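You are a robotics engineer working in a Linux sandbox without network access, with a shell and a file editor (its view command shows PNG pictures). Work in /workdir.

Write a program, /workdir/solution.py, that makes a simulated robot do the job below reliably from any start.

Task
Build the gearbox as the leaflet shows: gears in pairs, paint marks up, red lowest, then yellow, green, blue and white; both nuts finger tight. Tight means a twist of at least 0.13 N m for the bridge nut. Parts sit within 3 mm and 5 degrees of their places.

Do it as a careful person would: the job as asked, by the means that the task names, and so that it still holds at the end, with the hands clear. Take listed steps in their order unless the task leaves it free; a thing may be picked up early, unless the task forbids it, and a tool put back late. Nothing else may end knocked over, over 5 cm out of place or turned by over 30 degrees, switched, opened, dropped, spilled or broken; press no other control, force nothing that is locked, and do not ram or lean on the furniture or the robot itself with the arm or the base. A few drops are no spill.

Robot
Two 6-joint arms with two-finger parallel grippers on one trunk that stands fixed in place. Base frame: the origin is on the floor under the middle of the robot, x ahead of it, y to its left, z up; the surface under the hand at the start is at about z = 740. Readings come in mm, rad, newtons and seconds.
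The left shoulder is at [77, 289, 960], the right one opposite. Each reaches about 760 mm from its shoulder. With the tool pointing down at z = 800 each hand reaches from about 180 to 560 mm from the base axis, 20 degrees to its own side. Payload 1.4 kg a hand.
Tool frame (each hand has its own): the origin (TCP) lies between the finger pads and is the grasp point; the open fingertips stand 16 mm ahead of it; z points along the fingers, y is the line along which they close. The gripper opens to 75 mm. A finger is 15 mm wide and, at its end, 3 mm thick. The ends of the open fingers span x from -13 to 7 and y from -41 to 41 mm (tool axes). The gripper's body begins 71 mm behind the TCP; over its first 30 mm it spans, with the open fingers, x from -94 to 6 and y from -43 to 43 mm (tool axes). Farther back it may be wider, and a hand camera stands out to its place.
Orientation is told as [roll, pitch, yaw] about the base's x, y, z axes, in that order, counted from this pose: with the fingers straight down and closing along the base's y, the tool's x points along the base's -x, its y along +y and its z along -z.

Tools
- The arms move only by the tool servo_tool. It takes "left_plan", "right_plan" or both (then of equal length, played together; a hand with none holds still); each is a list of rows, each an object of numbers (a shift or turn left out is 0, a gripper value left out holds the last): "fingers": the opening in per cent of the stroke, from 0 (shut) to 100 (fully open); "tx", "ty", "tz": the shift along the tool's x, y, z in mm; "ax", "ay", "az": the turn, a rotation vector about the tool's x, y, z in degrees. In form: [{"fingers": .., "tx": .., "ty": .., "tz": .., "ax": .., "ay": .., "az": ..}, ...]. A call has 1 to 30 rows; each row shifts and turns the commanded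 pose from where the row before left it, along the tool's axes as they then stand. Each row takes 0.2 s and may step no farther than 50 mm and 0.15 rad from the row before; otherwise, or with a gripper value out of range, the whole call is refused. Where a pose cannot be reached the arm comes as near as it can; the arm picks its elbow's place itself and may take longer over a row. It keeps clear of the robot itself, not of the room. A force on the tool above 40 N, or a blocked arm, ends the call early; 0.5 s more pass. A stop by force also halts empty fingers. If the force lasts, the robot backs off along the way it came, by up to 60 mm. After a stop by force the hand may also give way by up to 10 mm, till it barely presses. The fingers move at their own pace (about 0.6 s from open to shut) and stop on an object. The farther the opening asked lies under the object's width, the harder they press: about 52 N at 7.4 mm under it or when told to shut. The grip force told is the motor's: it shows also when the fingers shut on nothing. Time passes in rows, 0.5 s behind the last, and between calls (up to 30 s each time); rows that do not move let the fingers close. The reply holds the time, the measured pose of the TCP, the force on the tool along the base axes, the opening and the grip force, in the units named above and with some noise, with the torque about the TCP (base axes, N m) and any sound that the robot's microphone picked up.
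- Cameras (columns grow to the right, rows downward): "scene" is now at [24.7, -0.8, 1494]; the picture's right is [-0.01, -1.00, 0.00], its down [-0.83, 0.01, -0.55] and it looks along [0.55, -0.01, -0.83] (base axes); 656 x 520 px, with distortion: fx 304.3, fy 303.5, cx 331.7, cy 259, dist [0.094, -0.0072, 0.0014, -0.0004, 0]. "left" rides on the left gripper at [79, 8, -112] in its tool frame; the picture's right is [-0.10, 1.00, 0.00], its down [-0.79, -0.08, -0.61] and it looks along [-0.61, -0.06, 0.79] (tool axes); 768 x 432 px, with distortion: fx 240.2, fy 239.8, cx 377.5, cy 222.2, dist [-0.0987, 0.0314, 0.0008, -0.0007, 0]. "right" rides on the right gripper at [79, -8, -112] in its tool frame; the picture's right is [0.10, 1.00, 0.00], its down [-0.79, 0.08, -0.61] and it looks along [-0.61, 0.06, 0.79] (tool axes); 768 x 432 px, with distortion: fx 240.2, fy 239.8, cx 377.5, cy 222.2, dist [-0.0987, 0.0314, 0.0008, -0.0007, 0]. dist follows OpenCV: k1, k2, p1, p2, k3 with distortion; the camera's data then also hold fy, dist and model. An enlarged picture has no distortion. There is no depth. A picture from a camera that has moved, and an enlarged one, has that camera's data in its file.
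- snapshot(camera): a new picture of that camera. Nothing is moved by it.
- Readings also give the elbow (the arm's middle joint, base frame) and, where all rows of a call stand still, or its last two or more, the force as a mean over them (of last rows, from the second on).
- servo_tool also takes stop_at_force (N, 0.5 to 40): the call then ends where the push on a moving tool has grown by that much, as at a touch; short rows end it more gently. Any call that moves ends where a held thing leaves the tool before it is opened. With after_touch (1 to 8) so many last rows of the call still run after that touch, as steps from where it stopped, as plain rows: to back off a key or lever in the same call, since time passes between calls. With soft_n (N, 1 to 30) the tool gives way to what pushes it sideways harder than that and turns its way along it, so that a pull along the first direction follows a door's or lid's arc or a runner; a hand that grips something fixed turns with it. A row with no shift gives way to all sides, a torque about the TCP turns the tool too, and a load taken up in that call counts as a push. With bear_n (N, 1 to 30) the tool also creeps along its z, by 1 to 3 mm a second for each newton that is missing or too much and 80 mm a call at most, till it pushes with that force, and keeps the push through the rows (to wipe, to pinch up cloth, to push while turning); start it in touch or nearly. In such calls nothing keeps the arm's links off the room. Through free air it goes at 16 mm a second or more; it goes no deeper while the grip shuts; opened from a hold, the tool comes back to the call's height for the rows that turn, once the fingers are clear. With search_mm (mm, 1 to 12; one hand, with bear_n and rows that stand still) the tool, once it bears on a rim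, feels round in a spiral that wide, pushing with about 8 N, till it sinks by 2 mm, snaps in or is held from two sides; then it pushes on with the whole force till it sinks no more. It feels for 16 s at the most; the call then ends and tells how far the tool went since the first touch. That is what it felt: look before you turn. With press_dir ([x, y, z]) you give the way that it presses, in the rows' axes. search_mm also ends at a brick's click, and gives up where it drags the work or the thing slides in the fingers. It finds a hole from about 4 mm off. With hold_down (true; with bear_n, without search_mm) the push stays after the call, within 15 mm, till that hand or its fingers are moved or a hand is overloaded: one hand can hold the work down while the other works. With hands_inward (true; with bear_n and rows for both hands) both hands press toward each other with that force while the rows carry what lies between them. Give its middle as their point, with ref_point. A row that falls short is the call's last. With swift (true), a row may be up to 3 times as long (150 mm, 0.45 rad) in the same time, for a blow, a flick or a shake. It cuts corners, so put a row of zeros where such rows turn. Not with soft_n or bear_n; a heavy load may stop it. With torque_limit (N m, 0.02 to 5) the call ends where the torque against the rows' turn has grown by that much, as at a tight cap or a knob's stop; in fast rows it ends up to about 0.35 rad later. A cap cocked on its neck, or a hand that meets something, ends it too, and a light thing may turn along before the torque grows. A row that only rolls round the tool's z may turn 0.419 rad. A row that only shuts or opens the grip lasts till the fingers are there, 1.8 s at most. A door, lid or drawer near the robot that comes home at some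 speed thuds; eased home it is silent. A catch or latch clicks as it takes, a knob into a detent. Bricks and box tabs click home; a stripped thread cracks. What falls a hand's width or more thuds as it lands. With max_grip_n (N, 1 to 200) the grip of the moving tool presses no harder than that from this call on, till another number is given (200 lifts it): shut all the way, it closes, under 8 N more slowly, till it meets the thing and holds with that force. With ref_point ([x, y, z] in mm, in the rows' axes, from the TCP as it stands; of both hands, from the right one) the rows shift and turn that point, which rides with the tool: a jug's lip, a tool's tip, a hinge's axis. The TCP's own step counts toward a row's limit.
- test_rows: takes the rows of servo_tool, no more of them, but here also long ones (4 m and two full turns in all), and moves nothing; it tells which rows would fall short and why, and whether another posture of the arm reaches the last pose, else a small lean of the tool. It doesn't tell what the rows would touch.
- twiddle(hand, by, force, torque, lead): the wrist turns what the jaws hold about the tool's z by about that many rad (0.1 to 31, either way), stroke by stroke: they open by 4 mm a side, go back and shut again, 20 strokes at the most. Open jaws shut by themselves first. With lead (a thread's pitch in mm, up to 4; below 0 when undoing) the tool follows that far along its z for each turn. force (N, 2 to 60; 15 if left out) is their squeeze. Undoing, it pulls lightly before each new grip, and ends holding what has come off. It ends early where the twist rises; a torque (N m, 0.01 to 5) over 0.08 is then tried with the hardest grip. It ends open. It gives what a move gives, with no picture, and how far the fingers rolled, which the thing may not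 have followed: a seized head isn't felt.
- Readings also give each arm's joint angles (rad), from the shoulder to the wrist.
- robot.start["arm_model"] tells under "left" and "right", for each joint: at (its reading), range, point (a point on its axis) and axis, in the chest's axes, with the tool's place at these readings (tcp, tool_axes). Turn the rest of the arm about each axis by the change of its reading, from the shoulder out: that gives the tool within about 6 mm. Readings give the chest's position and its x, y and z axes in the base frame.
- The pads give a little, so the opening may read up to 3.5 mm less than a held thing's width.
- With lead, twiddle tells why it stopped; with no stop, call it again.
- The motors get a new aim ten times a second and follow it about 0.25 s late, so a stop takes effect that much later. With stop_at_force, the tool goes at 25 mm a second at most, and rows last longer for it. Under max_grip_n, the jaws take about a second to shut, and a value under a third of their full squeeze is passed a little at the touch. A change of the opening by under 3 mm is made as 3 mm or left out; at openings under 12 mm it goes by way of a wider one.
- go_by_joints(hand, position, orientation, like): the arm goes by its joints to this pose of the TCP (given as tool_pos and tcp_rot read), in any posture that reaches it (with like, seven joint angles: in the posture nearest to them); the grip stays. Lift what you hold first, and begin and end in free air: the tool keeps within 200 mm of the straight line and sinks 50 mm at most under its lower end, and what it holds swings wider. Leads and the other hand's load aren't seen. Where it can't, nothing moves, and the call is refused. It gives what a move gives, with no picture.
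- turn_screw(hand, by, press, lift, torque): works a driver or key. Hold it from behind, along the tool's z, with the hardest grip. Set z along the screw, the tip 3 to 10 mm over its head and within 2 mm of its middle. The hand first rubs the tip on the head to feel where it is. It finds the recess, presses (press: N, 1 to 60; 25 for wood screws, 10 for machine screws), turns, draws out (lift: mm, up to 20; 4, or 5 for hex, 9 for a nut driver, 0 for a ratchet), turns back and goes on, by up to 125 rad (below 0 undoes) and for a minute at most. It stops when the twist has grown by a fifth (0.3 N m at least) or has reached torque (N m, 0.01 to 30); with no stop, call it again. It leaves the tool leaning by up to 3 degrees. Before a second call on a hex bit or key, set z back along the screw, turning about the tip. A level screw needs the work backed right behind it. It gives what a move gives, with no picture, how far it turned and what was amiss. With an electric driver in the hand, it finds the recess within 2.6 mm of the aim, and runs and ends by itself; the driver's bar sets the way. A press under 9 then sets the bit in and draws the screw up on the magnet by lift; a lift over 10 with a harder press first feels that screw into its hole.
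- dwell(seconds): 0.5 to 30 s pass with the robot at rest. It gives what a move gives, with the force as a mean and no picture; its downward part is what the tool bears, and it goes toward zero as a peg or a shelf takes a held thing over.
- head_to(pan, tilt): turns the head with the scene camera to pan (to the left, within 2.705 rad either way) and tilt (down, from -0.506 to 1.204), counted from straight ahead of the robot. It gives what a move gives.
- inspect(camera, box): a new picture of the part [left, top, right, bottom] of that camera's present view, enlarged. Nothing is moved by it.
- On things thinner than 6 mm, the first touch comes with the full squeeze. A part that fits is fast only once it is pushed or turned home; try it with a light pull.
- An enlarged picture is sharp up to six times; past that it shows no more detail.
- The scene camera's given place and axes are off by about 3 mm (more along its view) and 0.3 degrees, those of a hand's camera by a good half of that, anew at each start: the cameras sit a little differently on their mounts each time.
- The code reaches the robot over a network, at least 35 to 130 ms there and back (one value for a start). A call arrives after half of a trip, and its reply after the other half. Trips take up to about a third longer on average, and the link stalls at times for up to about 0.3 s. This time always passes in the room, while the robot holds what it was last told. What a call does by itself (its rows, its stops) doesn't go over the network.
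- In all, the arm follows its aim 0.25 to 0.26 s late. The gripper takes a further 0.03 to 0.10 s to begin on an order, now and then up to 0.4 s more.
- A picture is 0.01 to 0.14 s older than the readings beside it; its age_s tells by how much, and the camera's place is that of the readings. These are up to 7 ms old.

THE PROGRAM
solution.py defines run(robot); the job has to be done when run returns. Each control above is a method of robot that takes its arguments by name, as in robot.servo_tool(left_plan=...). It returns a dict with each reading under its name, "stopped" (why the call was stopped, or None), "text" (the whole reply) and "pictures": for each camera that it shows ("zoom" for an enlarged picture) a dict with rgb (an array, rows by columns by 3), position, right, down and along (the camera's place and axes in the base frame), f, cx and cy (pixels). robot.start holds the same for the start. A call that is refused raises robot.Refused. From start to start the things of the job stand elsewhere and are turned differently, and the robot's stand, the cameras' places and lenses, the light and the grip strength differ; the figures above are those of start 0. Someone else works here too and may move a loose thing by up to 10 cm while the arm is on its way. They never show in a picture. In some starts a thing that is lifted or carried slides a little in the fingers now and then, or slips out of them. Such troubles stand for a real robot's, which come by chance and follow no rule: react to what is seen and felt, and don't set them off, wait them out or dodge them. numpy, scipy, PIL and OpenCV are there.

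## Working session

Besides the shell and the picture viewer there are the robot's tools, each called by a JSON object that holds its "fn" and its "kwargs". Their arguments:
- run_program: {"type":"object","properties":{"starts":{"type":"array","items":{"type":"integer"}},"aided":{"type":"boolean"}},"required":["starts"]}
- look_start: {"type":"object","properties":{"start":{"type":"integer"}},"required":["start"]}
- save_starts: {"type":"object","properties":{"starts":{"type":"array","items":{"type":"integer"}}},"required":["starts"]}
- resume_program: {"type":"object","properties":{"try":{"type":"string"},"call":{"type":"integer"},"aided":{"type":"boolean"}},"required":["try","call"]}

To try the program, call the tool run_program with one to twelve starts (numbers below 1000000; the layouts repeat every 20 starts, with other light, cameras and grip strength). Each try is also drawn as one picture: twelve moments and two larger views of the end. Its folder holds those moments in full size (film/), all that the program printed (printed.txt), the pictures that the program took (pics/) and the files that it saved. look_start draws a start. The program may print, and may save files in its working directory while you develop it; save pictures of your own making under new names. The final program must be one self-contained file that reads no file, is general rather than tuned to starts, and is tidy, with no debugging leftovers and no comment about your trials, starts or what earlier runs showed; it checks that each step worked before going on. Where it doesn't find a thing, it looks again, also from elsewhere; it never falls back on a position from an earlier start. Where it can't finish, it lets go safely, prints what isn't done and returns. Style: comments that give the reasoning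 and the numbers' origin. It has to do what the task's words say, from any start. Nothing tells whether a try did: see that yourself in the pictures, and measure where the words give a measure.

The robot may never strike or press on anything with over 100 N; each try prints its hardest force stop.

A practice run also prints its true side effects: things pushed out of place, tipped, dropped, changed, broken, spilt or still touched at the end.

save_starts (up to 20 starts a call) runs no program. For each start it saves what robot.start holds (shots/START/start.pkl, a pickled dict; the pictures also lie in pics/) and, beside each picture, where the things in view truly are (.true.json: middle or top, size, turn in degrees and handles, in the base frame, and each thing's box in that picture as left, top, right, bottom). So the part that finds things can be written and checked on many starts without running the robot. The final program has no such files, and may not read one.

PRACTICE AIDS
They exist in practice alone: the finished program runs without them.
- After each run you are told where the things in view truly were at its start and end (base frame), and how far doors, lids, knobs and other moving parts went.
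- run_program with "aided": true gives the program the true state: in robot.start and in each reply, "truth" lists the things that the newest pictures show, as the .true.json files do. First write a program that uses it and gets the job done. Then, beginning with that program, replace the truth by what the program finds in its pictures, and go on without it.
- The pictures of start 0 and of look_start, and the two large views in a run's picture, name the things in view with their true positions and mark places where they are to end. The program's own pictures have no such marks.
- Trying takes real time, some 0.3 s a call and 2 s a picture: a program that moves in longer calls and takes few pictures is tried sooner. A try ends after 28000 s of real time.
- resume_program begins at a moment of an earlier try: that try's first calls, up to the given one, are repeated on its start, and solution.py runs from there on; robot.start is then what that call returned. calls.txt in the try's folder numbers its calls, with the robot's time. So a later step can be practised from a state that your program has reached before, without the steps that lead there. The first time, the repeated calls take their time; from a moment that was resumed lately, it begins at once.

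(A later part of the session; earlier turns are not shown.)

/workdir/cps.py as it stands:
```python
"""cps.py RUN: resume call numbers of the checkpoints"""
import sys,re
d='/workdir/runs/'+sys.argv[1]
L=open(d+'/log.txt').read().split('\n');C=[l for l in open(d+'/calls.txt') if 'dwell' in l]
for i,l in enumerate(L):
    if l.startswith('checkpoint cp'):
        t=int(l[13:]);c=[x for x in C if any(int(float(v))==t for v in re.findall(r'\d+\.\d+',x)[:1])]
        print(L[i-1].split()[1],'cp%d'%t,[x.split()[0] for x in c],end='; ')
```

```bash
cd /workdir && cat src/70_steps.py src/75_nuts.py src/90_job.py
```

```text
# ------------------------------------------------------------------------------------------------
# The leaflet's steps.  Each returns the arm that did it, with its hand just over the part.
# ------------------------------------------------------------------------------------------------
def sight_fixed(arm, part, shape=None):
    """Measures a part of the gearbox anew: the base is loose, and each arm errs in its own way."""
    return sight(arm, part, Pose(at_height(part.pose.p, part.level), shift=(3.5, 3.5, 1), tilt=0.008), shape)


def halo(point, radius):
    return point + radius * heading(np.arange(8) * np.pi / 4)


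def nudges(R):
    """Offsets for repeated tries: a camera errs most along its line of sight."""
    return np.outer((0, 0, 2, -2, 3.5), unit(R[:, 0] * [1, 1, 0]))


def set_shaft(bench, shaft):
    """Stands a shaft in its bearing, 25 mm deep."""
    over = lambda height: shaft.onto.pose.p + (SHAFT_LENGTH + height) * UP
    arm, R = fetch(bench, shaft, over(0), (35, 0, -26), lift=45)
    for nudge in nudges(R):
        bench.travel(arm, *arm.held.tool_for(over(38), R))
        sight(arm, shaft.onto, Pose(at_height(shaft.onto.pose.p, BEARING_TOP), shift=(4, 4, 0.5), tilt=0.005))
        check_hold(arm)
        line_up(arm, over(0) + nudge, R, 12, 5)
        if lower(arm, over(-13) + nudge, R, 3) < 8:
            break
        arm.go(*arm.held.tool_for(over(38), R), step=8)
        check_hold(arm)
    else:
        raise Trouble(f"the {shaft.name} does not enter its bearing")
    lower(arm, over(-25), R, 4)
    release(arm, 50)
    return arm


def thread_ring(bench, ring):
    """Puts a collar, gear or sleeve onto its shaft."""
    shaft = ring.onto
    # Heights of the ring's top over the shaft's: where it clears the studs, and where it is let go
    # to slide the rest of the way, since the gripper's body would come down on the shafts and posts.
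    high, low = ring.height + 22, max(ring.level + 1 - SHAFT_TOP, -50)
    arm, R = fetch(bench, ring, shaft.pose.p, (high, 0, low), lift=25)
    for nudge in nudges(R):
        bench.travel(arm, *vantage(bench, arm, shaft.pose.p + high * UP, R, halo(shaft.pose.p, shaft.bore + 4)))
        top = sight_fixed(arm, shaft).p
        check_hold(arm)
        arm.go(*arm.held.tool_for(top + (high - 4) * UP, R), step=15, learn=0.6)
        line_up(arm, top + nudge, R, ring.height + 11, ring.height + 4)
        if lower(arm, top + nudge + max(low, ring.height - 18) * UP, R, 3) < 11:
            break
        arm.go(*arm.held.tool_for(top + high * UP, R), step=8)
    else:
        raise Trouble(f"the {ring.name} does not go onto its shaft")
    lower(arm, top + low * UP, R, 8)
    release(arm, ring.height + 12 - low)
    return arm


def bar_grip(pose, way, lean, skew=0.0):
    """Where the tool goes to take the bridge across its middle, facing its small bush (way 1) or
    its large one (-1).  The jaws turn it into line with a hand that comes askew."""
    x, y, _ = way * pose.R[:, 1]
    R = swing(UP, pose.axis) @ tool_axes(np.arctan2(y, x) + skew, lean)
    return pose.point(BRIDGE_MIDDLE - 10.7 * UP) - R @ FINGER_CORNER, R


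def skew_opening(skew):
    """The pads touch the bridge over 18 mm; 5 mm are left free on each side."""
    return (BRIDGE_SIZE[0] + 18 * abs(np.sin(skew))) / np.cos(skew) + 10


def plan_bridge(bench, seat):
    """An arm and a grip that reach both the bridge and its seat, with as little skew as will do."""
    bridge, options = bench.kit.bridge, []
    others = bench.cylinders(bridge)
    for arm, lean in product(bench.arms, (0.55, 0.65, 0.75)):
        # The hand comes from its own side; the wrist cannot turn it round.
        way = 1 if arm.side * seat.R[1, 1] < 0 else -1
        if clearance(arm, column(bar_grip(seat, way, lean), (50, 0)), 54, others) < 0:
            continue
        for skew in np.arange(-0.45, 0.46, 0.075):
            turned = bridge.pose.at(BRIDGE_MIDDLE)
            turned.R = turn(skew * UP) @ turned.R
            room = min(ROOMY, distance(placed(points_of(bridge.blocks), turned.point(-BRIDGE_MIDDLE), turned.R), others),
                       clearance(arm, column(bar_grip(bridge.pose, way, lean, skew), (HOVER, 15, 0)),
                                 skew_opening(skew), others))
            options.append((room - 20 * abs(skew) - 3 * lean, room, arm, way, lean, skew))
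    if not options or max(option[1] for option in options) < 0:
        raise Trouble("no hand has room and reach for the bridge")
    note('plan', max(options, key=lambda option: option[0]))  # DEV
    return max((option for option in options if option[1] >= 0), key=lambda option: option[0])[2:]


def lower_bridge(arm, seat, height):
    """Sends the bridge to this height over its seat; returns at what height its higher end is seen."""
    lower(arm, seat.p + height * UP, seat.R @ arm.held.pose.R.T, 3)
    check_hold(arm)
    leads = arm.held.part.leads
    note('height', (arm.held.pose.moved(arm.p, arm.R).point(leads) - seat.point(leads))[:, 2])  # DEV
    return np.max((arm.held.pose.moved(arm.p, arm.R).point(leads) - seat.point(leads))[:, 2])


def set_bridge(bench, bridge):
    """Lays the bridge over the studs and shafts."""
    seat, rise = bench.seat(bridge), STUD_TOP - SHOULDER
    arm, way, lean, skew = plan_bridge(bench, seat)
    pick(bench, arm, bridge, lambda pose: bar_grip(pose, way, lean, skew), 35, opening=skew_opening(skew))
    axes = lambda: seat.R @ arm.held.pose.R.T
    for _ in range(4):
        tips = np.vstack([halo(stud.pose.p, 10) for stud in bench.kit.studs])
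        bench.travel(arm, *vantage(bench, arm, seat.p + (rise + 18) * UP, axes(), tips))
        for stud in bench.kit.studs:
            sight_fixed(arm, stud)
        note('studs apart', norm(bench.kit.studs[0].pose.p - bench.kit.studs[1].pose.p))  # DEV
        seat = bench.seat(bridge)
        check_hold(arm)
        arm.go(*arm.held.tool_for(seat.p + (rise + 16) * UP, axes()), step=15, learn=0.6)
        line_up(arm, seat.p, axes(), rise + 11, rise + 4)
        # It has to pass the studs' tips freely.  The shafts may lean and bind in the bushes; the soft
        # arm pushes with some 0.3 N for each mm that it is sent under the seat.
        if lower_bridge(arm, seat, rise - 9) < rise - 4 and any(
                lower_bridge(arm, seat, height) < 2.5 for height in (-3, -15, -28)):
            break
        arm.go(*arm.held.tool_for(seat.p + (rise + 18) * UP, axes()), step=5)
    else:
        raise Trouble("the bridge does not go onto its seat")
    arm.go(*arm.held.tool_for(seat.p, axes()), step=5)
    release(arm, HOVER)
    return arm


# ------------------------------------------------------------------------------------------------
# The nuts.  At the studs' height the wrist cannot point straight down, which twiddle would need, so
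# the leaning hand swings round the stud, a third of a turn at a time.
# ------------------------------------------------------------------------------------------------
SWING = 2 * np.pi / 3 + 0.1      # with a little to spare, so that each stroke finds a pair of flats
NUT_TRAVEL = 9.0                 # from where the threads meet to the bridge
# Stops on torque count what lies beyond the joints' friction.  0.13 N m is asked; the jaws would be
# wedged open by the nut's corners at about 0.6.
TOUCH_TORQUE, TIGHT_TORQUE = 0.15, 0.35


def plan_strokes(bench, nut):
    """An arm, the least lean at which it can swing round a stud, and the yaw where a swing begins."""
    others, yaws = bench.cylinders(nut), np.arange(-2.2, 2.21, 0.1)
    span = int(np.ceil(SWING / 0.1)) + 3
    for lean, arm in product(LEANS, bench.arms):
        free = [clearance(arm, column(grip_pose(nut, tool_axes(yaw, lean), nut.onto.pose.p), (25, -3)),
                          nut.width + 10, others) > 2 for yaw in yaws]
        middles = yaws[np.convolve(free, np.ones(span), "same") == span]
        if len(middles):
            note('plan', arm.name, lean, np.degrees(middles[[0, -1]]))  # DEV
            return arm, lean, np.median(middles) + SWING / 2
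    raise Trouble("no hand can swing round the stud")


def pass_over(bench, nut, taker, lean):
    """Stands a nut on a spot where the taker reaches it."""
    others = bench.cylinders(nut)
    for point in sorted(free_spots(bench, nut), key=lambda point: abs(point[1])):
        if approach(taker, nut, lean, others, point)[0] > 6:
            arm, R = fetch(bench, nut, point, (HOVER, 0), lift=25)
            stand_up(bench, arm, point, R)
            return bench.park(arm)
    raise Trouble(f"there is no spot to pass the {nut.name} over")


def start_nut(bench, nut):
    """Puts a nut on the tip of its stud, which goes 6 mm into it before the threads meet."""
    stud, (arm, lean, yaw) = nut.onto, plan_strokes(bench, nut)
    if not nut.stands() or approach(arm, nut, lean, bench.cylinders(nut))[0] < 0:
        pass_over(bench, nut, arm, lean)
    room, R_pick = approach(arm, nut, lean, bench.cylinders(nut))
    if room < 0:
        raise Trouble(f"the {arm.name} hand has no room to take the {nut.name}")
    pick(bench, arm, nut, upright_grip(nut, R_pick), lift=25)
    R = tool_axes(yaw - 0.1, lean)
    for nudge in nudges(R) / 2:
        bench.travel(arm, *vantage(bench, arm, stud.pose.p + 25 * UP, R, halo(stud.pose.p, 8)))
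        top = sight_fixed(arm, stud, STUD_TIP).p
        check_hold(arm)
        arm.go(*arm.held.tool_for(top + 25 * UP, R), step=15, learn=0.6)
        line_up(arm, top + nudge + NUT_HEIGHT * UP, R, 9, 3)
        if lower(arm, top + nudge + 4 * UP, R, 2) > 4.5:
            feel(arm, 2)
        check_hold(arm)
        pose = arm.held.pose.moved(arm.p, arm.R)
        note('nut on', pose.p - top, np.degrees(turn_of(pose.R)))  # DEV
        if pose.p[2] < top[2] + NUT_HEIGHT - 4 and pose.axis[2] > np.cos(0.1):
            break
        arm.go(*arm.held.tool_for(top + 25 * UP, R), step=5)
    else:
        raise Trouble(f"the {nut.name} does not go onto its stud")
    release(arm, 20)
    return arm


def stroke(arm, nut, lean, last, torque, pace):
    """Turns the gripped nut clockwise to this yaw of the hand, at `pace` rad a row, bearing down a
    little.  Returns how far the hand got, and whether the torque stopped it."""
    first = yaw_of(arm.goal[1])
    count = min(int((first - last) / pace) + 1, 24)          # one call: each has its own zero torque
    turns = min(first - last, count * pace) * np.arange(1, count + 1) / count
    stopped = False
    try:
        arm.follow([grip_pose(nut, tool_axes(first - angle, lean), nut.pose.p - (1 + PITCH * angle / (2 * np.pi)) * UP)
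                    for angle in turns], torque_limit=torque)
    except Trouble as trouble:
        stopped = "torque" in str(trouble)
    angle = first - yaw_of(arm.R)
    nut.pose = Pose(nut.pose.p - PITCH * angle / (2 * np.pi) * UP, turn(-angle * UP) @ nut.pose.R)
    note('stroke %.0f' % np.degrees(angle), arm.torque, arm.gap, arm.reply['stopped'])  # DEV
    return angle, stopped


def regrip(arm, nut, lean, yaw):
    """Swings the open hand back round a nut on its stud to this yaw, and takes it by the next flats."""
    def swing_back():
        first, last = yaw_of(arm.goal[1]), yaw - (yaw - yaw_of(nut.pose.R)) % nut.shape.period
        arm.follow([grip_pose(nut, tool_axes(first + t * (last - first), lean), nut.pose.p)
                    for t in eased(int(abs(last - first) / 0.12) + 1)], learn=0.5)

    swing_back()
    p, _ = grip_pose(nut, arm.goal[1], sight(arm, nut, Pose(nut.pose.p, nut.pose.R, 1.5, 0.03, 0.1)).p)
    if abs(wrap(yaw_of(nut.pose.R) - yaw_of(arm.R), nut.shape.period)) > 0.12:
        swing_back()
    else:
        arm.goal = p, arm.goal[1]
    arm.settle(2)
    close_on(arm, nut, nut.width + 0.7)      # the pads may meet the flats a little askew


def tighten(bench, nut):
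    """Screws a nut down its stud, and tightens it."""
    arm, lean, yaw = plan_strokes(bench, nut)
    R = tool_axes(yaw - 0.5, lean)
    bench.travel(arm, *grip_pose(nut, R, nut.pose.p + 20 * UP), opening=nut.width + 10)
    arm.go(*grip_pose(nut, R, sight(arm, nut, Pose(nut.pose.p, nut.pose.R, 2.5, 0.02, 0.1)).p), step=5, learn=0.6)
    # The way down takes 18 strokes.  Once the nut has touched, slow strokes tighten it, till one is
    # stopped by the torque after hardly more than the pads' and the wrist's give.
    seat, touched = bench.seat(nut).p[2], False
    for _ in range(36):
        regrip(arm, nut, lean, yaw)
        note('nut', nut.pose.p - nut.onto.pose.p, np.degrees(turn_of(nut.pose.R)))  # DEV
        slow = touched and nut.pose.p[2] < seat + 3
        angle, stopped = stroke(arm, nut, lean, yaw - SWING, *((TIGHT_TORQUE, 0.03) if slow else (TOUCH_TORQUE, 0.1)))
        arm.set_fingers(nut.width + 10)
        if slow and stopped and angle < 0.6:
            break
        touched = slow or stopped
    else:
        raise Trouble(f"the {nut.name} does not get tight")
    arm.go(arm.goal[0] + HOVER * UP, step=10)
    bench.park(arm)


# ------------------------------------------------------------------------------------------------
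# The job, with its checks, and what is done when a step goes wrong.
# ------------------------------------------------------------------------------------------------
STEPS = {"shaft": set_shaft, "ring": thread_ring, "gear": thread_ring, "bridge": set_bridge, "nut": start_nut}
ATTEMPTS = 6


def check_place(bench, arm, part):
    """Makes sure by sight that a part sits in its place; a nut may be anywhere on the thread."""
    part.forget()
    seat, is_nut = bench.seat(part), part.kind == "nut"
    play, spins = (NUT_TRAVEL / 2, np.arange(-2, 4) * np.pi / 18) if is_nut else (0.0, [0.0])
    prior = Pose(seat.p + play * UP, seat.R, (2, 2, 1.5 + play / 2), 0.015, 0.5 if is_nut else 0.02)
    pose = sight(arm, part, prior, part.seated, np.outer(spins, UP))
    note('seated', pose.p - seat.p, np.degrees(turn_of(pose.R)))  # DEV
    if abs(pose.p[2] - prior.p[2]) > 3 + play:
        raise Trouble(f"the {part.name} does not sit down in its place")
    part.placed = True


def build(bench, part):
    if not part.placed:
        bench.survey()
        if not part.pose:
            raise Trouble(f"the {part.name} is not to be found")
        arm = STEPS[part.kind](bench, part)
        check_place(bench, arm, part)
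        bench.park(arm)
    if part.kind == "nut":
        tighten(bench, part)


def withdraw(bench, arm):
    """Gets a hand out of the work, and what it still holds back to where it was taken."""
    arm.rest()
    arm.goal = arm.p, arm.R
    if arm.held and arm.gap < arm.held.gap - 4:
        arm.held, arm.posture.load = None, 0.0
    if not arm.held:
        if norm(arm.p - arm.parking[0]) < 40:
            return arm.anchor()
        arm.set_fingers(arm.gap + 10)
    # Straight up till all is clear; toward the shoulder as well where the arm is too short for that.
    ways = (arm.p + up * UP - back * heading(arm.bearing_of(arm.p)) for back in (0, 25) for up in range(25, 151, 25))
    arm.go(next((p for p in ways if clearance(arm, [(p, arm.R)], arm.gap, *bench.around(arm), bend=0.4) > 8),
                arm.p + 25 * UP), step=8)
    if arm.held:
        put_back(bench, arm)
    bench.park(arm)


def recover(bench, part):
    """Clears the hands away after a trouble.  A part that was lost near its place may have got there;
    else it has to be found anew."""
    place = bench.seat(part).point(part.middle) if bench.calibrated else None
    look = bench.calibrated and (not part.pose or any(norm((arm.p - place)[:2]) < 80 for arm in bench.arms))
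    for arm in bench.arms:
        withdraw(bench, arm)
    if look or not part.placed:
        part.forget()
    if look:
        arm = bench.overlook(place)
        with suppress(Trouble):
            check_place(bench, arm, part)
        bench.park(arm)


def let_go(bench, arm):
    """Leaves the work for good.  What cannot be put back is lowered till it rests on something."""
    with suppress(Trouble):
        withdraw(bench, arm)
    if arm.held:
        with suppress(Trouble):
            while arm.p[2] < arm.goal[0][2] + 6 and arm.goal[0][2] > MAT:
                arm.go(arm.goal[0] - 8 * UP, step=4)
        with suppress(Trouble):
            release(arm, HOVER)


def run(robot):
    work(Bench(robot))


def work(bench, first=0):
    for index, part in enumerate(bench.kit.order):
        if index < first: continue  # DEV
        for attempt in range(ATTEMPTS):
            note('==', index, part.name, '%.0f' % time.process_time())  # DEV
            checkpoint(bench, 'cp')  # DEV
            try:
                if attempt:
                    recover(bench, part)
                if not bench.calibrated:
                    bench.prepare()
                build(bench, part)
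                break
            except Trouble as trouble:
                note('TROUBLE', trouble, [(arm.p, arm.gap) for arm in bench.arms], part.pose and part.pose.p)  # DEV
                print(f"{part.name}: {trouble}"[:110])
        else:
            for arm in bench.arms:
                let_go(bench, arm)
            print("Not done:", ", ".join(part.name for part in bench.kit.order[index:]))
            return
    print("The gearbox is built, and both nuts are tight.")
```

```bash
cd /workdir && cat lg.sh; ls runs | tail -30; for s in 41 49; do echo ---- $s; awk '/== 16/{p=1} /== 17/{p=0} p' runs/040_start$s/log.txt | cut -c1-190; done
```

```text
grep -vE "^(  obs|checkpoint|settle|still|there|   lower|vantage|   at )" runs/$1*/log.txt | cut -c1-${2:-150} | sed -E 's/^TROUBLE (dropped).*/TROUBLE \1/'
028_start6
029_start24
029_start27
029_start28
029_start29
030_start24
031_start29
032_start29
033_start29
034_start29
035_start29
036_start29
037_start10
038_start10
038_start29
039_start1
039_start2
040_start41
040_start42
040_start47
040_start48
040_start49
040_start51
041_start42
042_start42
043_start42
044_start42
045_start42
046_start42
047_start42
---- 41
== 16 bridge 151
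checkpoint cp1044
there 0.55 0.56 0.57 0.65 gone []
plan (np.float64(-2.9218557956866746), 6.828144204313325, <<run_path>.Arm object at 0x7fadd95c0690>, 1, 0.75, np.float64(-0.375))
  obs 119 0.62 [596.59 -57.39 763.43] d [-0.18 -1.87 -0.6 ] [-0.24  0.08 -0.23] t 1056
   like bridge 0.62
   at err [0.36 0.09 0.05] rot [ 0.11  0.06 -0.11] F [-2.3 -0.1  1.8] gap 64.6
  obs 120 0.40 [ 553.31 -129.36  783.63] d [-0.3   1.43 -1.28] [ -1.5    1.18 -21.98] t 1066
  obs 121 0.39 [630.78  55.14 780.06] d [ 2.69 -0.9   2.31] [  1.13   1.03 157.17] t 1066
  obs 122 0.36 [ 557.35 -121.62  787.17] d [3.73 9.06 2.08] [ -5.52   2.11 -21.37] t 1066
  obs 123 0.31 [634.54  62.98 768.17] d [ 4.78 -0.73  1.16] [  2.36   7.11 157.  ] t 1066
  obs 124 0.52 [ 558.59 -116.15  783.13] d [ 4.97 14.54 -1.96] [ -1.87   1.36 -21.95] t 1066
  obs 125 0.43 [634.12  69.03 776.91] d [ 0.87 -0.22  1.06] [  1.47   2.18 157.75] t 1066
held bridge [-10.26  -0.01  11.66] [ 0.66 -0.38  0.21] gap 43.3
vantage [-30.  60.  10.]
  obs 126 0.42 [471.07  67.23 925.15] d [-0.76 -2.17 -0.85] [-0.02  0.05 -0.  ] t 1082
   like stud by the thin shaft 0.41
  obs 127 0.46 [ 471.51 -131.96  925.56] d [-0.01 -1.35 -0.44] [-0.04  0.03  0.  ] t 1082
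   like stud by the thick shaft 0.45
studs apart 199.1867158369882
  obs 128 0.54 [ 412.32 -162.89  966.06] d [-0.13 -0.35  0.2 ] [ 0.01 -0.51 -0.19] t 1082
  obs 129 0.56 [412.63  37.01 965.53] d [-0.36 -0.1  -0.56] [ -0.71   0.34 179.93] t 1082
held bridge [ 0.13 -0.   -0.52] [ 0.33  0.11 -0.23] gap 43.3
line_up 0.2 at 38
   lower err [-0.38  0.25  7.26] rot [ 0.24 -0.45  0.01] F [5.7 1.  0.6] gap 43.3
  obs 130 0.62 [ 471.41 -132.16  935.88] d [ 0.17 -0.5   0.41] [-0.09 -0.84  0.19] t 1090
  obs 131 0.59 [470.51  67.88 936.37] d [-0.22  0.04  0.82] [   2.23    0.36 -179.74] t 1090
held bridge [ 0.27  0.02 -0.39] [ 0.62  0.03 -0.76] gap 43.3
height [26.32 25.52]
vantage [-30.  60.  10.]
  obs 132 0.42 [471.4   66.1  925.79] d [ 0.33 -1.12 -0.21] [-0.02  0.05  0.  ] t 1096
   like stud by the thin shaft 0.41
  obs 133 0.41 [ 471.95 -131.96  925.85] d [ 0.45 -0.   -0.15] [-0.02  0.02  0.  ] t 1096
   like stud by the thick shaft 0.41
studs apart 198.06691455976713
  obs 134 0.75 [ 412.49 -164.44  966.75] d [-0.17 -0.27  0.65] [-0.77 -0.71  0.16] t 1096
  obs 135 0.84 [412.37  35.62 964.63] d [0.41 0.08 0.59] [   1.74   -0.84 -179.95] t 1096
held bridge [-0.07  0.19 -0.36] [ 0.89  0.08 -0.86] gap 43.3
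line_up 0.6 at 35
   lower err [1.21 0.26 2.4 ] rot [ 0.15 -0.33 -0.05] F [ 4.8  1.7 -1.3] gap 43.3
  obs 136 0.83 [ 472.96 -131.85  931.28] d [-0.2  -0.18  0.25] [-0.24 -0.38  0.06] t 1108
  obs 137 0.78 [472.63  68.21 931.25] d [-0.12  0.07  0.82] [   0.63    0.11 -179.91] t 1108
held bridge [ 0.09  0.11 -0.03] [ 0.08  0.07 -0.05] gap 43.3
height [20.9  20.65]
   lower err [0.98 0.38 1.31] rot [ 0.08 -0.18  0.02] F [ 1.6 -0.7 -1.2] gap 43.3
  obs 138 0.70 [ 472.98 -131.6   908.73] d [-0.03 -0.03  0.19] [-0.26 -0.13  0.18] t 1112
  obs 139 0.74 [472.25  68.46 908.66] d [-0.1   0.06  0.84] [   0.21    0.09 -179.79] t 1112
held bridge [-0.01 -0.01  0.01] [-0.01  0.02  0.01] gap 43.3
height [-1.69 -1.9 ]
  obs 140 0.65 [472.04 -57.68 909.08] d [ 0.3  -0.72 -1.27] [-0.1  -0.    0.29] t 1118
   like bridge 0.65
seated [ 0.3  -0.72 -1.27] [-0.1  -0.    0.29]
---- 49
== 16 bridge 128
checkpoint cp1026
there 0.58 0.55 0.57 0.61 gone []
plan (np.float64(6.75), 12.0, <<run_path>.Arm object at 0x7fdaf63d8690>, 1, 0.75, np.float64(-0.14999999999999997))
  obs 115 0.77 [592.88 -50.11 763.54] d [ 3.63 -1.94 -0.47] [-0.24  0.04  0.15] t 1040
   like bridge 0.77
   at err [-0.13 -0.25 -2.11] rot [ 0.08 -0.11  0.11] F [-2.4 -1.4  0.9] gap 57.5
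  obs 116 0.57 [ 578.4  -123.    792.93] d [2.74 1.95 0.01] [-1.06  1.01 -7.38] t 1049
  obs 117 0.69 [603.14  75.67 790.42] d [-0.9   0.36  1.4 ] [  1.61   0.59 172.88] t 1049
held bridge [-1.35 -0.77  2.19] [-0.98 -0.26 -0.64] gap 43.7
vantage [-30.  70.  10.]
  obs 118 0.50 [469.26  77.83 926.46] d [2.19 0.99 0.46] [-0.    0.03  0.  ] t 1062
   like stud by the thin shaft 0.50
  obs 119 0.60 [ 469.95 -123.4   926.22] d [ 2.83 -0.24  0.22] [ 0.01  0.03 -0.  ] t 1062
   like stud by the thick shaft 0.59
studs apart 201.22453103439898
  obs 120 0.73 [ 397.34 -150.39  966.38] d [-0.04  1.09  0.13] [-0.33  0.    0.44] t 1062
  obs 121 0.79 [396.24  49.72 966.01] d [0.44 0.11 0.78] [  -0.07   -0.02 -179.68] t 1062
held bridge [-0.76  0.01  0.94] [ 0.   -0.02  0.03] gap 43.7
line_up 0.2 at 37
   lower err [1.38 0.95 8.13] rot [ 0.25 -0.56  0.29] F [4.2 0.9 4.6] gap 43.7
  obs 122 0.82 [ 471.66 -122.28  937.52] d [-0.17  0.14  0.56] [-0.26 -0.59  0.4 ] t 1072
  obs 123 0.78 [470.32  77.79 937.27] d [0.03 0.07 0.67] [   0.93    0.   -179.61] t 1072
held bridge [-0.14  0.05  0.13] [0.08 0.27 0.05] gap 43.7
height [26.56 26.56]
vantage [-30.  70.  10.]
  obs 124 0.50 [469.61  78.63 926.14] d [0.35 0.81 0.14] [0.   0.04 0.  ] t 1078
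   like stud by the thin shaft 0.50
  obs 125 0.59 [ 470.02 -123.48  925.94] d [ 0.07 -0.08 -0.06] [-0.01  0.01  0.  ] t 1078
   like stud by the thick shaft 0.58
studs apart 202.11420847634855
  obs 126 0.81 [ 401.   -151.89  965.75] d [ 0.02 -0.09  0.27] [-0.17 -0.19  0.3 ] t 1078
  obs 127 0.81 [400.12  48.19 965.72] d [0.16 0.08 0.57] [   0.38    0.08 -179.75] t 1078
held bridge [-0.   -0.02 -0.02] [ 0.1   0.04 -0.09] gap 43.7
line_up 0.4 at 34
   lower err [0.24 1.26 7.8 ] rot [ 0.59 -0.44  0.15] F [4.2 0.2 4. ] gap 43.7
  obs 128 0.62 [ 469.95 -122.55  936.76] d [-0.58 -0.38  0.95] [ 0.2  -0.64 -0.19] t 1092
  obs 129 0.78 [469.85  77.48 936.83] d [-0.76  0.04 -0.64] [   0.6     0.04 -179.96] t 1092
held bridge [ 0.1   0.18 -0.35] [0.13 0.56 0.19] gap 43.7
height [26.39 26.3 ]
vantage [-30.  70.  10.]
  obs 130 0.52 [469.67  78.45 926.14] d [ 0.06 -0.18  0.14] [-0.01  0.01  0.  ] t 1098
   like stud by the thin shaft 0.52
  obs 131 0.55 [ 470.3  -123.37  926.09] d [0.28 0.11 0.09] [ 0.02  0.04 -0.  ] t 1098
   like stud by the thick shaft 0.55
studs apart 201.82353672166826
  obs 132 0.51 [ 398.58 -153.11  964.28] d [ 0.03 -0.02  0.06] [0.15 0.1  0.01] t 1098
  obs 133 0.79 [398.24  46.93 964.14] d [-0.31  0.04 -0.67] [  -0.4    -0.07 -179.9 ] t 1098
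held bridge [-0.05 -0.02 -0.02] [-0.01  0.02 -0.01] gap 43.7
line_up 0.6 at 38
   lower err [-0.26 -0.44  0.94] rot [-0.15  0.27 -0.07] F [ 0.5 -0.2  0. ] gap 43.7
  obs 134 0.82 [ 469.95 -123.66  930.3 ] d [0.04 0.16 0.05] [-0.42  0.57  0.14] t 1106
  obs 135 0.76 [469.44  76.41 929.59] d [-0.03  0.08  0.74] [  -0.94   -0.18 -179.85] t 1106
held bridge [-0.12 -0.1   0.29] [-0.24 -0.04  0.19] gap 43.7
height [19.   19.41]
   lower err [-0.33 -0.12  2.43] rot [-0.17  0.44  0.04] F [ 1.  -0.6 -0.6] gap 43.7
  obs 136 0.60 [ 470.02 -123.47  910.41] d [0.02 0.04 0.12] [-0.31  0.43  0.19] t 1111
  obs 137 0.71 [469.3   76.59 909.63] d [-0.04  0.06  0.3 ] [  -0.74   -0.27 -179.79] t 1111
held bridge [-0.1  -0.03  0.01] [-0.03  0.02  0.04] gap 43.7
height [-0.96 -0.36]
  obs 138 0.67 [469.4  -48.48 910.48] d [-0.66 -0.11 -0.11] [0.03 0.07 0.22] t 1118
   like bridge 0.67
seated [-0.66 -0.11 -0.11] [0.03 0.07 0.22]
```

```bash
cd /workdir && cat t49.py; cat off.py; cat e29.py; bash lg.sh 047 170 | tail -50; python3 cps.py 047_start42
```

```text
exec(open('off.py').read())
b=refresh(restore('runs/040_start42/cp268.pkl'));N={p.name:p for p in b.kit.parts}
def note(*a): print('   ',*a)
def pick(*a,**k): print('   pick')
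def hand_over(bench,giver,taker,part,given,width,options):
    pose,top=options[0];print('   meet',len(options),pose.axis,'apart %.1f'%hands_apart(giver,taker,part,given,width,top),'ease',giver.ease(*fixed(given)(pose)),taker.ease(*fixed(top)(pose)))
    giver.goal=column(fixed(given)(part.pose),[45])[0];giver.held=Held(part,part.pose.seen_from(*fixed(given)(part.pose)),width)
    for k,(pose,top) in enumerate(options[:6]):
        try:
            far,near=column(fixed(top)(pose),(70,35),pose.axis)
            w=route(giver,*fixed(given)(pose),width,*bench.around(giver)),route(taker,*far,STROKE,bench.cylinders(part),EMPTY);print('   route',k,len(w[0]),len(w[1]));break
        except Trouble as t: print('   ',t)
    giver.held=None;giver.goal=giver.parking
def lie(part,xy,tilt,az):
    R=turn(az*UP)@turn(vec(0,tilt,0));z=MAT-((points_of(part.blocks)[:,:3]-part.centre)@R[2]).min()
    return Pose(vec(*xy,z)-R@part.centre,R)
for name,xy,tilt,az in [('thick shaft',(500,-330),np.pi/2,0.3),('thick shaft',(450,-250),np.pi/2,1.6),('white bright gear',(440,150),np.pi,0),('red dark gear',(420,-200),np.pi,0),('yellow bright gear',(440,150),0.55,1),('yellow bright gear',(440,150),0.55,3),
    ('nut by the thin shaft',(430,330),1.78,0),('nut by the thin shaft',(430,330),1.78,1.6),('nut by the thin shaft',(430,330),1.78,3.1),('nut by the thin shaft',(430,330),np.pi,3.1),('thin sleeve',(430,330),np.pi/2,2)]:
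    part=N[name];old=part.pose;keep={}
    part.pose=lie(part,xy,tilt,az)
    for o in b.kit.order:
        if o is not part and not o.placed and o.pose and norm((o.pose.p-vec(*xy,0))[:2])<100: keep[o]=o.pose;o.pose=None
    t0=time.process_time();print(name,tilt,az)
    try:
        if part.kind=='shaft': take_fallen(b,part,part.onto.pose.p+SHAFT_LENGTH*UP,(35,0,-26))
        elif part.kind=='nut': take_fallen(b,part,vec(360,120,MAT+13),(35,0))
        else: take_fallen(b,part,at_height(part.onto.onto.pose.p,SHAFT_TOP),(part.height+22,0,-50))
    except Trouble as t: print('   ',t)
    print('    %.0fs'%(time.process_time()-t0));part.pose=old
    for o,p in keep.items(): o.pose=p
exec(open('/workdir/lib.py').read()+open('/workdir/dev.py').read())
import glob,json,sys
from plot import *
def bgr(v): return (v.rgb if hasattr(v,'rgb') else np.clip(v,0,255).astype(np.uint8))[...,::-1].copy()
def last(name): return sorted(glob.glob('/workdir/runs/*/'+name))[-1]
TRUE={t['name']:t for t in json.load(open('/workdir/shots/0/pics/000_scene.true.json'))['things']}
def draw(im,v,P,col=(255,0,255),closed=False,s=1):
    uv=(v.project(P)+0.5)*s-0.5
    cv2.polylines(im,[np.int32(np.round(uv.reshape(-1,2)*16))],closed,col,1,cv2.LINE_AA,4)
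def circ(c,r,n=60): return np.array(c,float)+r*heading(np.linspace(0,2*np.pi,n))
def run(robot):
    b=resume(robot,'/workdir/runs/040_start42/cp268.pkl');O=list(b.kit.order)
    juggle(b,O[1],5,1,(930,1000),(0.3,0.8))
    juggle(b,O[17],4,2,(880,940),(0.5,1.4))
    juggle(b,O[14],2,2,(880,940),(1.2,1.4))
TROUBLE no hand has room and reach for the thick shaft as it lies
== juggle thick shaft 5 190
gone thick shaft
locate 16 thick shaft [ 411.  451. -379. -339.] (0.0, 0.0) 0.43 [ 427.93 -356.22  762.53] tilt 90
locate 17 thick shaft [ 411.  451. -379. -339.] (0.45, 0.8) 0.43 [ 427.93 -356.22  762.53] tilt 90
locate 18 thick shaft [ 411.  451. -379. -339.] (0.45, -0.8) 0.43 [ 427.93 -356.22  762.53] tilt 90
== juggle nut by the thin shaft 0 222
plan left 9.5 lean 0.25 yaws [ 0.02 -0.74]
   like nut by the thin shaft 0.77
held nut by the thin shaft [0.26 0.99 0.09] [0.03 0.02 0.07] gap 15.7
DROPPED [('thick gear shaft', [433.0, -364.0, 763.0], 90)]
== juggle nut by the thin shaft 1 224
gone nut by the thin shaft
locate 19 nut by the thin shaft [438. 492. 184. 237.] (0.0, 0.0) 0.65 [471.44 210.2  756.94] tilt 3
plan left 3.2 lean 0.25 yaws [-1.53 -0.74]
   like nut by the thin shaft 0.55
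held nut by the thin shaft [-0.35  0.92 -0.26] [-0.58 -0.21  0.18] gap 16.0
DROPPED [('thick gear shaft', [433.0, -364.0, 763.0], 90)]
== juggle nut by the thin shaft 2 245
gone nut by the thin shaft
locate 20 nut by the thin shaft [438. 528. 182. 237.] (0.0, 0.0) 0.67 [507.66 206.25 756.23] tilt 3
plan left -1.3 lean 0.25 yaws [-1.35 -0.74]
   like nut by the thin shaft 0.43
held nut by the thin shaft [0.1  0.95 0.01] [0.09 0.01 0.19] gap 16.0
DROPPED [('thick gear shaft', [433.0, -364.0, 763.0], 90)]
== juggle nut by the thin shaft 3 276
gone nut by the thin shaft
locate 21 nut by the thin shaft [458. 528. 183. 231.] (0.0, 0.0) 0.68 [492.29 208.41 758.01] tilt 2
plan left -0.2 lean 0.25 yaws [ 1.   -0.74]
   like nut by the thin shaft 0.71
held nut by the thin shaft [0.24 0.98 0.17] [-0.16  0.25  0.04] gap 16.0
DROPPED [('thick gear shaft', [433.0, -364.0, 763.0], 90)]
== juggle nut by the thin shaft 4 295
gone nut by the thin shaft
locate 22 nut by the thin shaft [457. 511. 246. 294.] (0.0, 0.0) 0.65 [490.72 267.99 757.34] tilt 1
== juggle thin sleeve 0 311
plan left 9.5 lean 0.25 yaws [-0.81 -0.74]
   like thin sleeve 0.64
held thin sleeve [-0.39  0.88 -0.07] [ 0.03  0.08 -0.01] gap 26.6
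DROPPED [('thick gear shaft', [433.0, -364.0, 763.0], 90)]
== juggle thin sleeve 1 317
gone thin sleeve
locate 23 thin sleeve [433. 496. 183. 244.] (0.0, 0.0) 0.64 [470.9  212.57 758.32] tilt 2
plan left -1.0 lean 0.25 yaws [-1.46 -0.74]
   like thin sleeve 0.69
held thin sleeve [0.12 0.89 0.1 ] [ 0.11  0.21 -0.03] gap 26.6
DROPPED [('thick gear shaft', [433.0, -364.0, 763.0], 90)]
== juggle thin sleeve 2 326
gone thin sleeve
locate 24 thin sleeve [433. 532. 176. 244.] (0.0, 0.0) 0.66 [504.96 204.14 758.8 ] tilt 4
juggle cp270 ['168']; juggle cp302 ['191']; juggle cp452 ['232']; juggle cp513 ['256']; juggle cp579 ['281']; juggle cp645 ['306']; juggle cp704 ['326']; juggle cp740 ['347']; juggle cp807 ['374']; juggle cp882 ['400']; juggle cp944 ['426']; juggle cp971 ['436']; juggle cp1015 ['457']; juggle cp1071 ['483']; 
```

```bash
cd /workdir && bash lg.sh 047 170 | head -45; cat showloc.py; ls runs/047_start42/loc | head -60
```

```text
== juggle thick shaft 0 0
plan right 7.5 lean 0.45 yaws [0.01 0.73]
   like thick shaft 0.69
held thick shaft [-0.26 -1.56  0.  ] [-0.39  0.08  0.22] gap 21.4
DROPPED [('thick gear shaft', [433.0, -364.0, 763.0], 90)]
== juggle thick shaft 1 2
gone thick shaft
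locate 1 thick shaft [ 372.  408. -360. -324.] (0.0, 0.0) 0.30 None None
locate 2 thick shaft [ 356.  506. -440. -273.] (0.0, 0.0) 0.43 [ 430.71 -359.28  766.66] tilt 88
locate 3 thick shaft [ 564.  666. -356. -226.] (0.0, 0.0) 0.43 [ 430.71 -359.28  766.66] tilt 88
locate 4 thick shaft [ 572.  612. -314. -274.] (0.0, 0.0) 0.43 [ 430.71 -359.28  766.66] tilt 88
locate 5 thick shaft [ 372.  408. -360. -324.] (0.45, 0.8) 0.43 [ 430.71 -359.28  766.66] tilt 88
locate 6 thick shaft [ 356.  506. -440. -273.] (0.45, 0.8) 0.62 [ 436.36 -361.86  763.43] tilt 90
TROUBLE no hand has room and reach for the thick shaft as it lies
== juggle thick shaft 2 95
gone thick shaft
locate 7 thick shaft [ 416.  456. -382. -342.] (0.0, 0.0) 0.39 [ 431.15 -359.51  765.54] tilt 89
locate 8 thick shaft [ 416.  456. -382. -342.] (0.45, 0.8) 0.39 [ 431.15 -359.51  765.54] tilt 89
locate 9 thick shaft [ 416.  456. -382. -342.] (0.45, -0.8) 0.39 [ 431.15 -359.51  765.54] tilt 89
TROUBLE no hand has room and reach for the thick shaft as it lies
== juggle thick shaft 3 124
gone thick shaft
locate 10 thick shaft [ 411.  451. -380. -340.] (0.0, 0.0) 0.37 [ 430.67 -359.04  765.82] tilt 89
locate 11 thick shaft [ 411.  451. -380. -340.] (0.45, 0.8) 0.37 [ 430.67 -359.04  765.82] tilt 89
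locate 12 thick shaft [ 411.  451. -380. -340.] (0.45, -0.8) 0.39 [ 431.85 -360.17  764.2 ] tilt 91
TROUBLE no hand has room and reach for the thick shaft as it lies
== juggle thick shaft 4 157
gone thick shaft
locate 13 thick shaft [ 412.  452. -380. -340.] (0.0, 0.0) 0.39 [ 430.76 -358.94  765.31] tilt 90
locate 14 thick shaft [ 412.  452. -380. -340.] (0.45, 0.8) 0.39 [ 430.76 -358.94  765.31] tilt 90
locate 15 thick shaft [ 412.  452. -380. -340.] (0.45, -0.8) 0.39 [ 430.76 -358.94  765.31] tilt 90
TROUBLE no hand has room and reach for the thick shaft as it lies
== juggle thick shaft 5 190
gone thick shaft
locate 16 thick shaft [ 411.  451. -379. -339.] (0.0, 0.0) 0.43 [ 427.93 -356.22  762.53] tilt 90
locate 17 thick shaft [ 411.  451. -379. -339.] (0.45, 0.8) 0.43 [ 427.93 -356.22  762.53] tilt 90
locate 18 thick shaft [ 411.  451. -379. -339.] (0.45, -0.8) 0.43 [ 427.93 -356.22  762.53] tilt 90
== juggle nut by the thin shaft 0 222
plan left 9.5 lean 0.25 yaws [ 0.02 -0.74]
   like nut by the thin shaft 0.77
held nut by the thin shaft [0.26 0.99 0.09] [0.03 0.02 0.07] gap 15.7
DROPPED [('thick gear shaft', [433.0, -364.0, 763.0], 90)]
== juggle nut by the thin shaft 1 224
gone nut by the thin shaft
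locate 19 nut by the thin shaft [438. 492. 184. 237.] (0.0, 0.0) 0.65 [471.44 210.2  756.94] tilt 3
import sys,cv2
from plot import *
grid([cv2.resize(cv2.imread('%s/loc/%03d.jpg'%(sys.argv[1],int(k))),(768,432)) for k in sys.argv[2:]],2)
001.jpg
001.pkl
002.jpg
002.pkl
003.jpg
003.pkl
004.jpg
004.pkl
005.jpg
005.pkl
006.jpg
006.pkl
007.jpg
007.pkl
008.jpg
008.pkl
009.jpg
009.pkl
010.jpg
010.pkl
011.jpg
011.pkl
012.jpg
012.pkl
013.jpg
013.pkl
014.jpg
014.pkl
015.jpg
015.pkl
016.jpg
016.pkl
017.jpg
017.pkl
018.jpg
018.pkl
019.jpg
019.pkl
020.jpg
020.pkl
021.jpg
021.pkl
022.jpg
022.pkl
023.jpg
023.pkl
024.jpg
024.pkl
```

```bash
cd /workdir && python3 showloc.py runs/047_start42 2 6 7 8 && cat plot.py | head -40
```

```text
import numpy as np, cv2
COL=[(200,0,0),(0,0,220),(0,150,0),(0,140,220),(160,0,160),(90,90,90)]
def panel(series,w=300,h=240,title='',line=False):
    im=np.full((h,w,3),255,np.uint8)
    X=np.concatenate([s[0] for s in series]);Y=np.concatenate([s[1] for s in series])
    x0,x1,y0,y1=X.min(),X.max()+1e-9,Y.min(),Y.max()+1e-9
    f=lambda x,y:(int(10+(x-x0)/(x1-x0)*(w-20)),int(h-20-(y-y0)/(y1-y0)*(h-50)))
    if x0<0<x1: cv2.line(im,f(0,y0),f(0,y1),(200,200,200))
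    if y0<0<y1: cv2.line(im,f(x0,0),f(x1,0),(200,200,200))
    for s,c in zip(series,COL*4):
        p=[f(x,y) for x,y in zip(*s)]
        for a in p: cv2.circle(im,a,2,c,-1)
        if line: cv2.polylines(im,[np.array(p)],False,c)
    cv2.putText(im,'%s y %.3g..%.3g'%(title,y0,y1),(4,14),0,0.45,(0,0,0));cv2.putText(im,'x %.3g..%.3g'%(x0,x1),(4,h-4),0,0.45,(0,0,0))
    cv2.rectangle(im,(0,0),(w-1,h-1),(0,0,0))
    return im
def grid(ims,cols,out='/workdir/pics/m.png'):
    h=max(i.shape[0] for i in ims);w=max(i.shape[1] for i in ims)
    ims=[cv2.copyMakeBorder(i,0,h-i.shape[0],0,w-i.shape[1],0) for i in ims]
    ims=list(ims)+[0*ims[0]]*((-len(ims))%cols)
    cv2.imwrite(out,np.vstack([np.hstack(ims[i:i+cols]) for i in range(0,len(ims),cols)]))
```

View /workdir/pics/m.png

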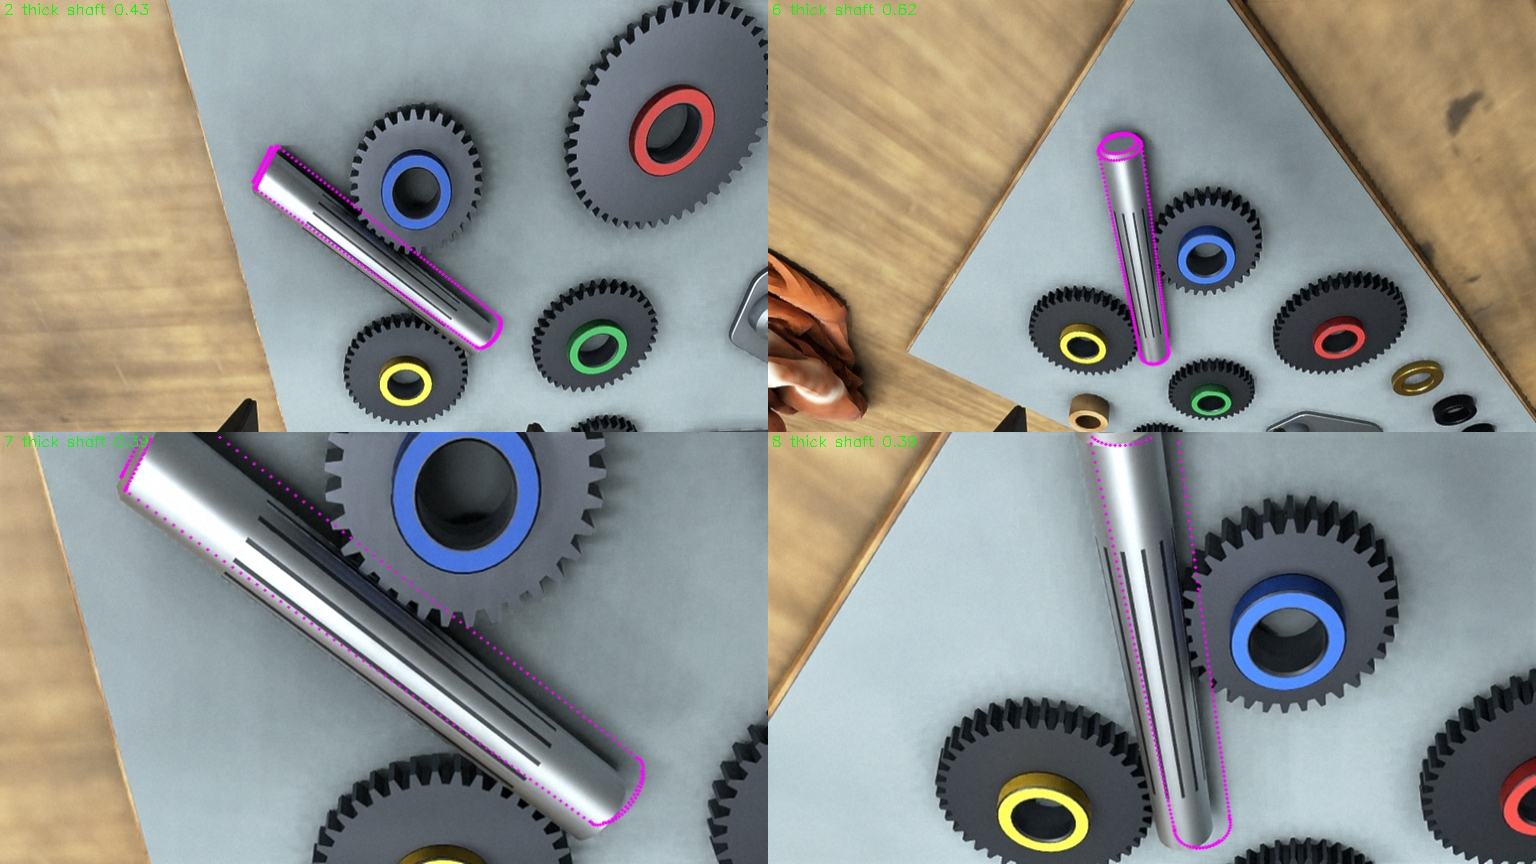

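```bash
cd /workdir && for d in runs/02[0-9]_* runs/03[0-9]_* runs/040_*; do [ -f $d/printed.txt ] && echo "$d: $(grep -v '^$' $d/printed.txt | cut -c1-110 | tr '\n' '|' | cut -c1-330)"; done
```

```text
runs/020_start4: yellow bright gear the yellow bright gear is not where it was|yellow dark gear the yellow dark gear does not go onto its shaft|[-22.32 305.32 212.17] 34.2|
runs/020_start6: 
runs/022_start6: 
runs/023_start6: the bridge does not lie in the fingers as it should|
runs/024_start6: 
runs/025_start6: 
runs/026_start6: 
runs/027_start6: 
runs/028_start6: 
runs/029_start24: large collar the right hand finds no free way|[156.5   91.05 195.58] 36.5|Traceback (most recent call last):|  File "solution.py", line 1800, in work|    step(bench, part)|    ~~~~^^^^^^^^^^^^^|  File "solution.py", line 1524, in thread_ring|    bench.travel(arm, *vantage(bench, arm, shaft.pose.p + high * UP, R, halo(shaft.pose.
runs/029_start27: blue bright gear the blue bright gear is not where it was|[-9.42  1.93 46.14] 45.9|second nut the fingers did not get hold of the second nut|[0.08 1.02 5.25] 20.7|Traceback (most recent call last):|  File "solution.py", line 1800, in work|    step(bench, part)|    ~~~~^^^^^^^^^^^^^|  File "solution.py", line 1748, in fit_nut|   
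runs/029_start28: done|
runs/029_start29: red bright gear the fingers did not get hold of the red bright gear|[-2.29  1.63 11.03] 0.0|second nut the fingers did not get hold of the second nut|[-0.79  2.59 14.11] 0.0|second nut the second nut is not where it was|[ 2.17  1.43 56.18] 33.1|second nut the second nut is not where it was|[-1.06 -0.17 50.17] 33.1|second nut the
runs/030_start24: 
runs/031_start29: 
runs/032_start29: 
runs/033_start29: 
runs/034_start29: 
runs/035_start29: 
runs/036_start29: 
runs/037_start10: 
runs/038_start10: 
runs/038_start29: 
runs/039_start1: white bright gear: the left arm was stopped: stopped in row 10 (left hand): the held thing left the tool; the |white bright gear: the white bright gear is not to be found|white bright gear: the white bright gear is not to be found|white bright gear: the white bright gear is not to be found|white bright gear: the white bright gea
runs/039_start2: red dark gear: the right arm was stopped: stopped in row 7 (right hand): the held thing left the tool; the com|yellow bright gear: the left arm was stopped: stopped in row 5 (left hand): the held thing left the tool; the |The gearbox is built, and both nuts are tight.|
runs/040_start41: blue dark gear: the right arm was stopped: stopped in row 6 (right hand): the held thing left the tool; the co|The gearbox is built, and both nuts are tight.|
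runs/040_start42: The gearbox is built, and both nuts are tight.|
runs/040_start47: bridge: the camera cannot see past the bridge|The gearbox is built, and both nuts are tight.|
runs/040_start48: red bright gear: the red bright gear is not to be seen where it should be|The gearbox is built, and both nuts are tight.|
runs/040_start49: The gearbox is built, and both nuts are tight.|
runs/040_start51: thin collar: the left arm was stopped: stopped in row 5 (left hand): the held thing left the tool; the command|The gearbox is built, and both nuts are tight.|
```

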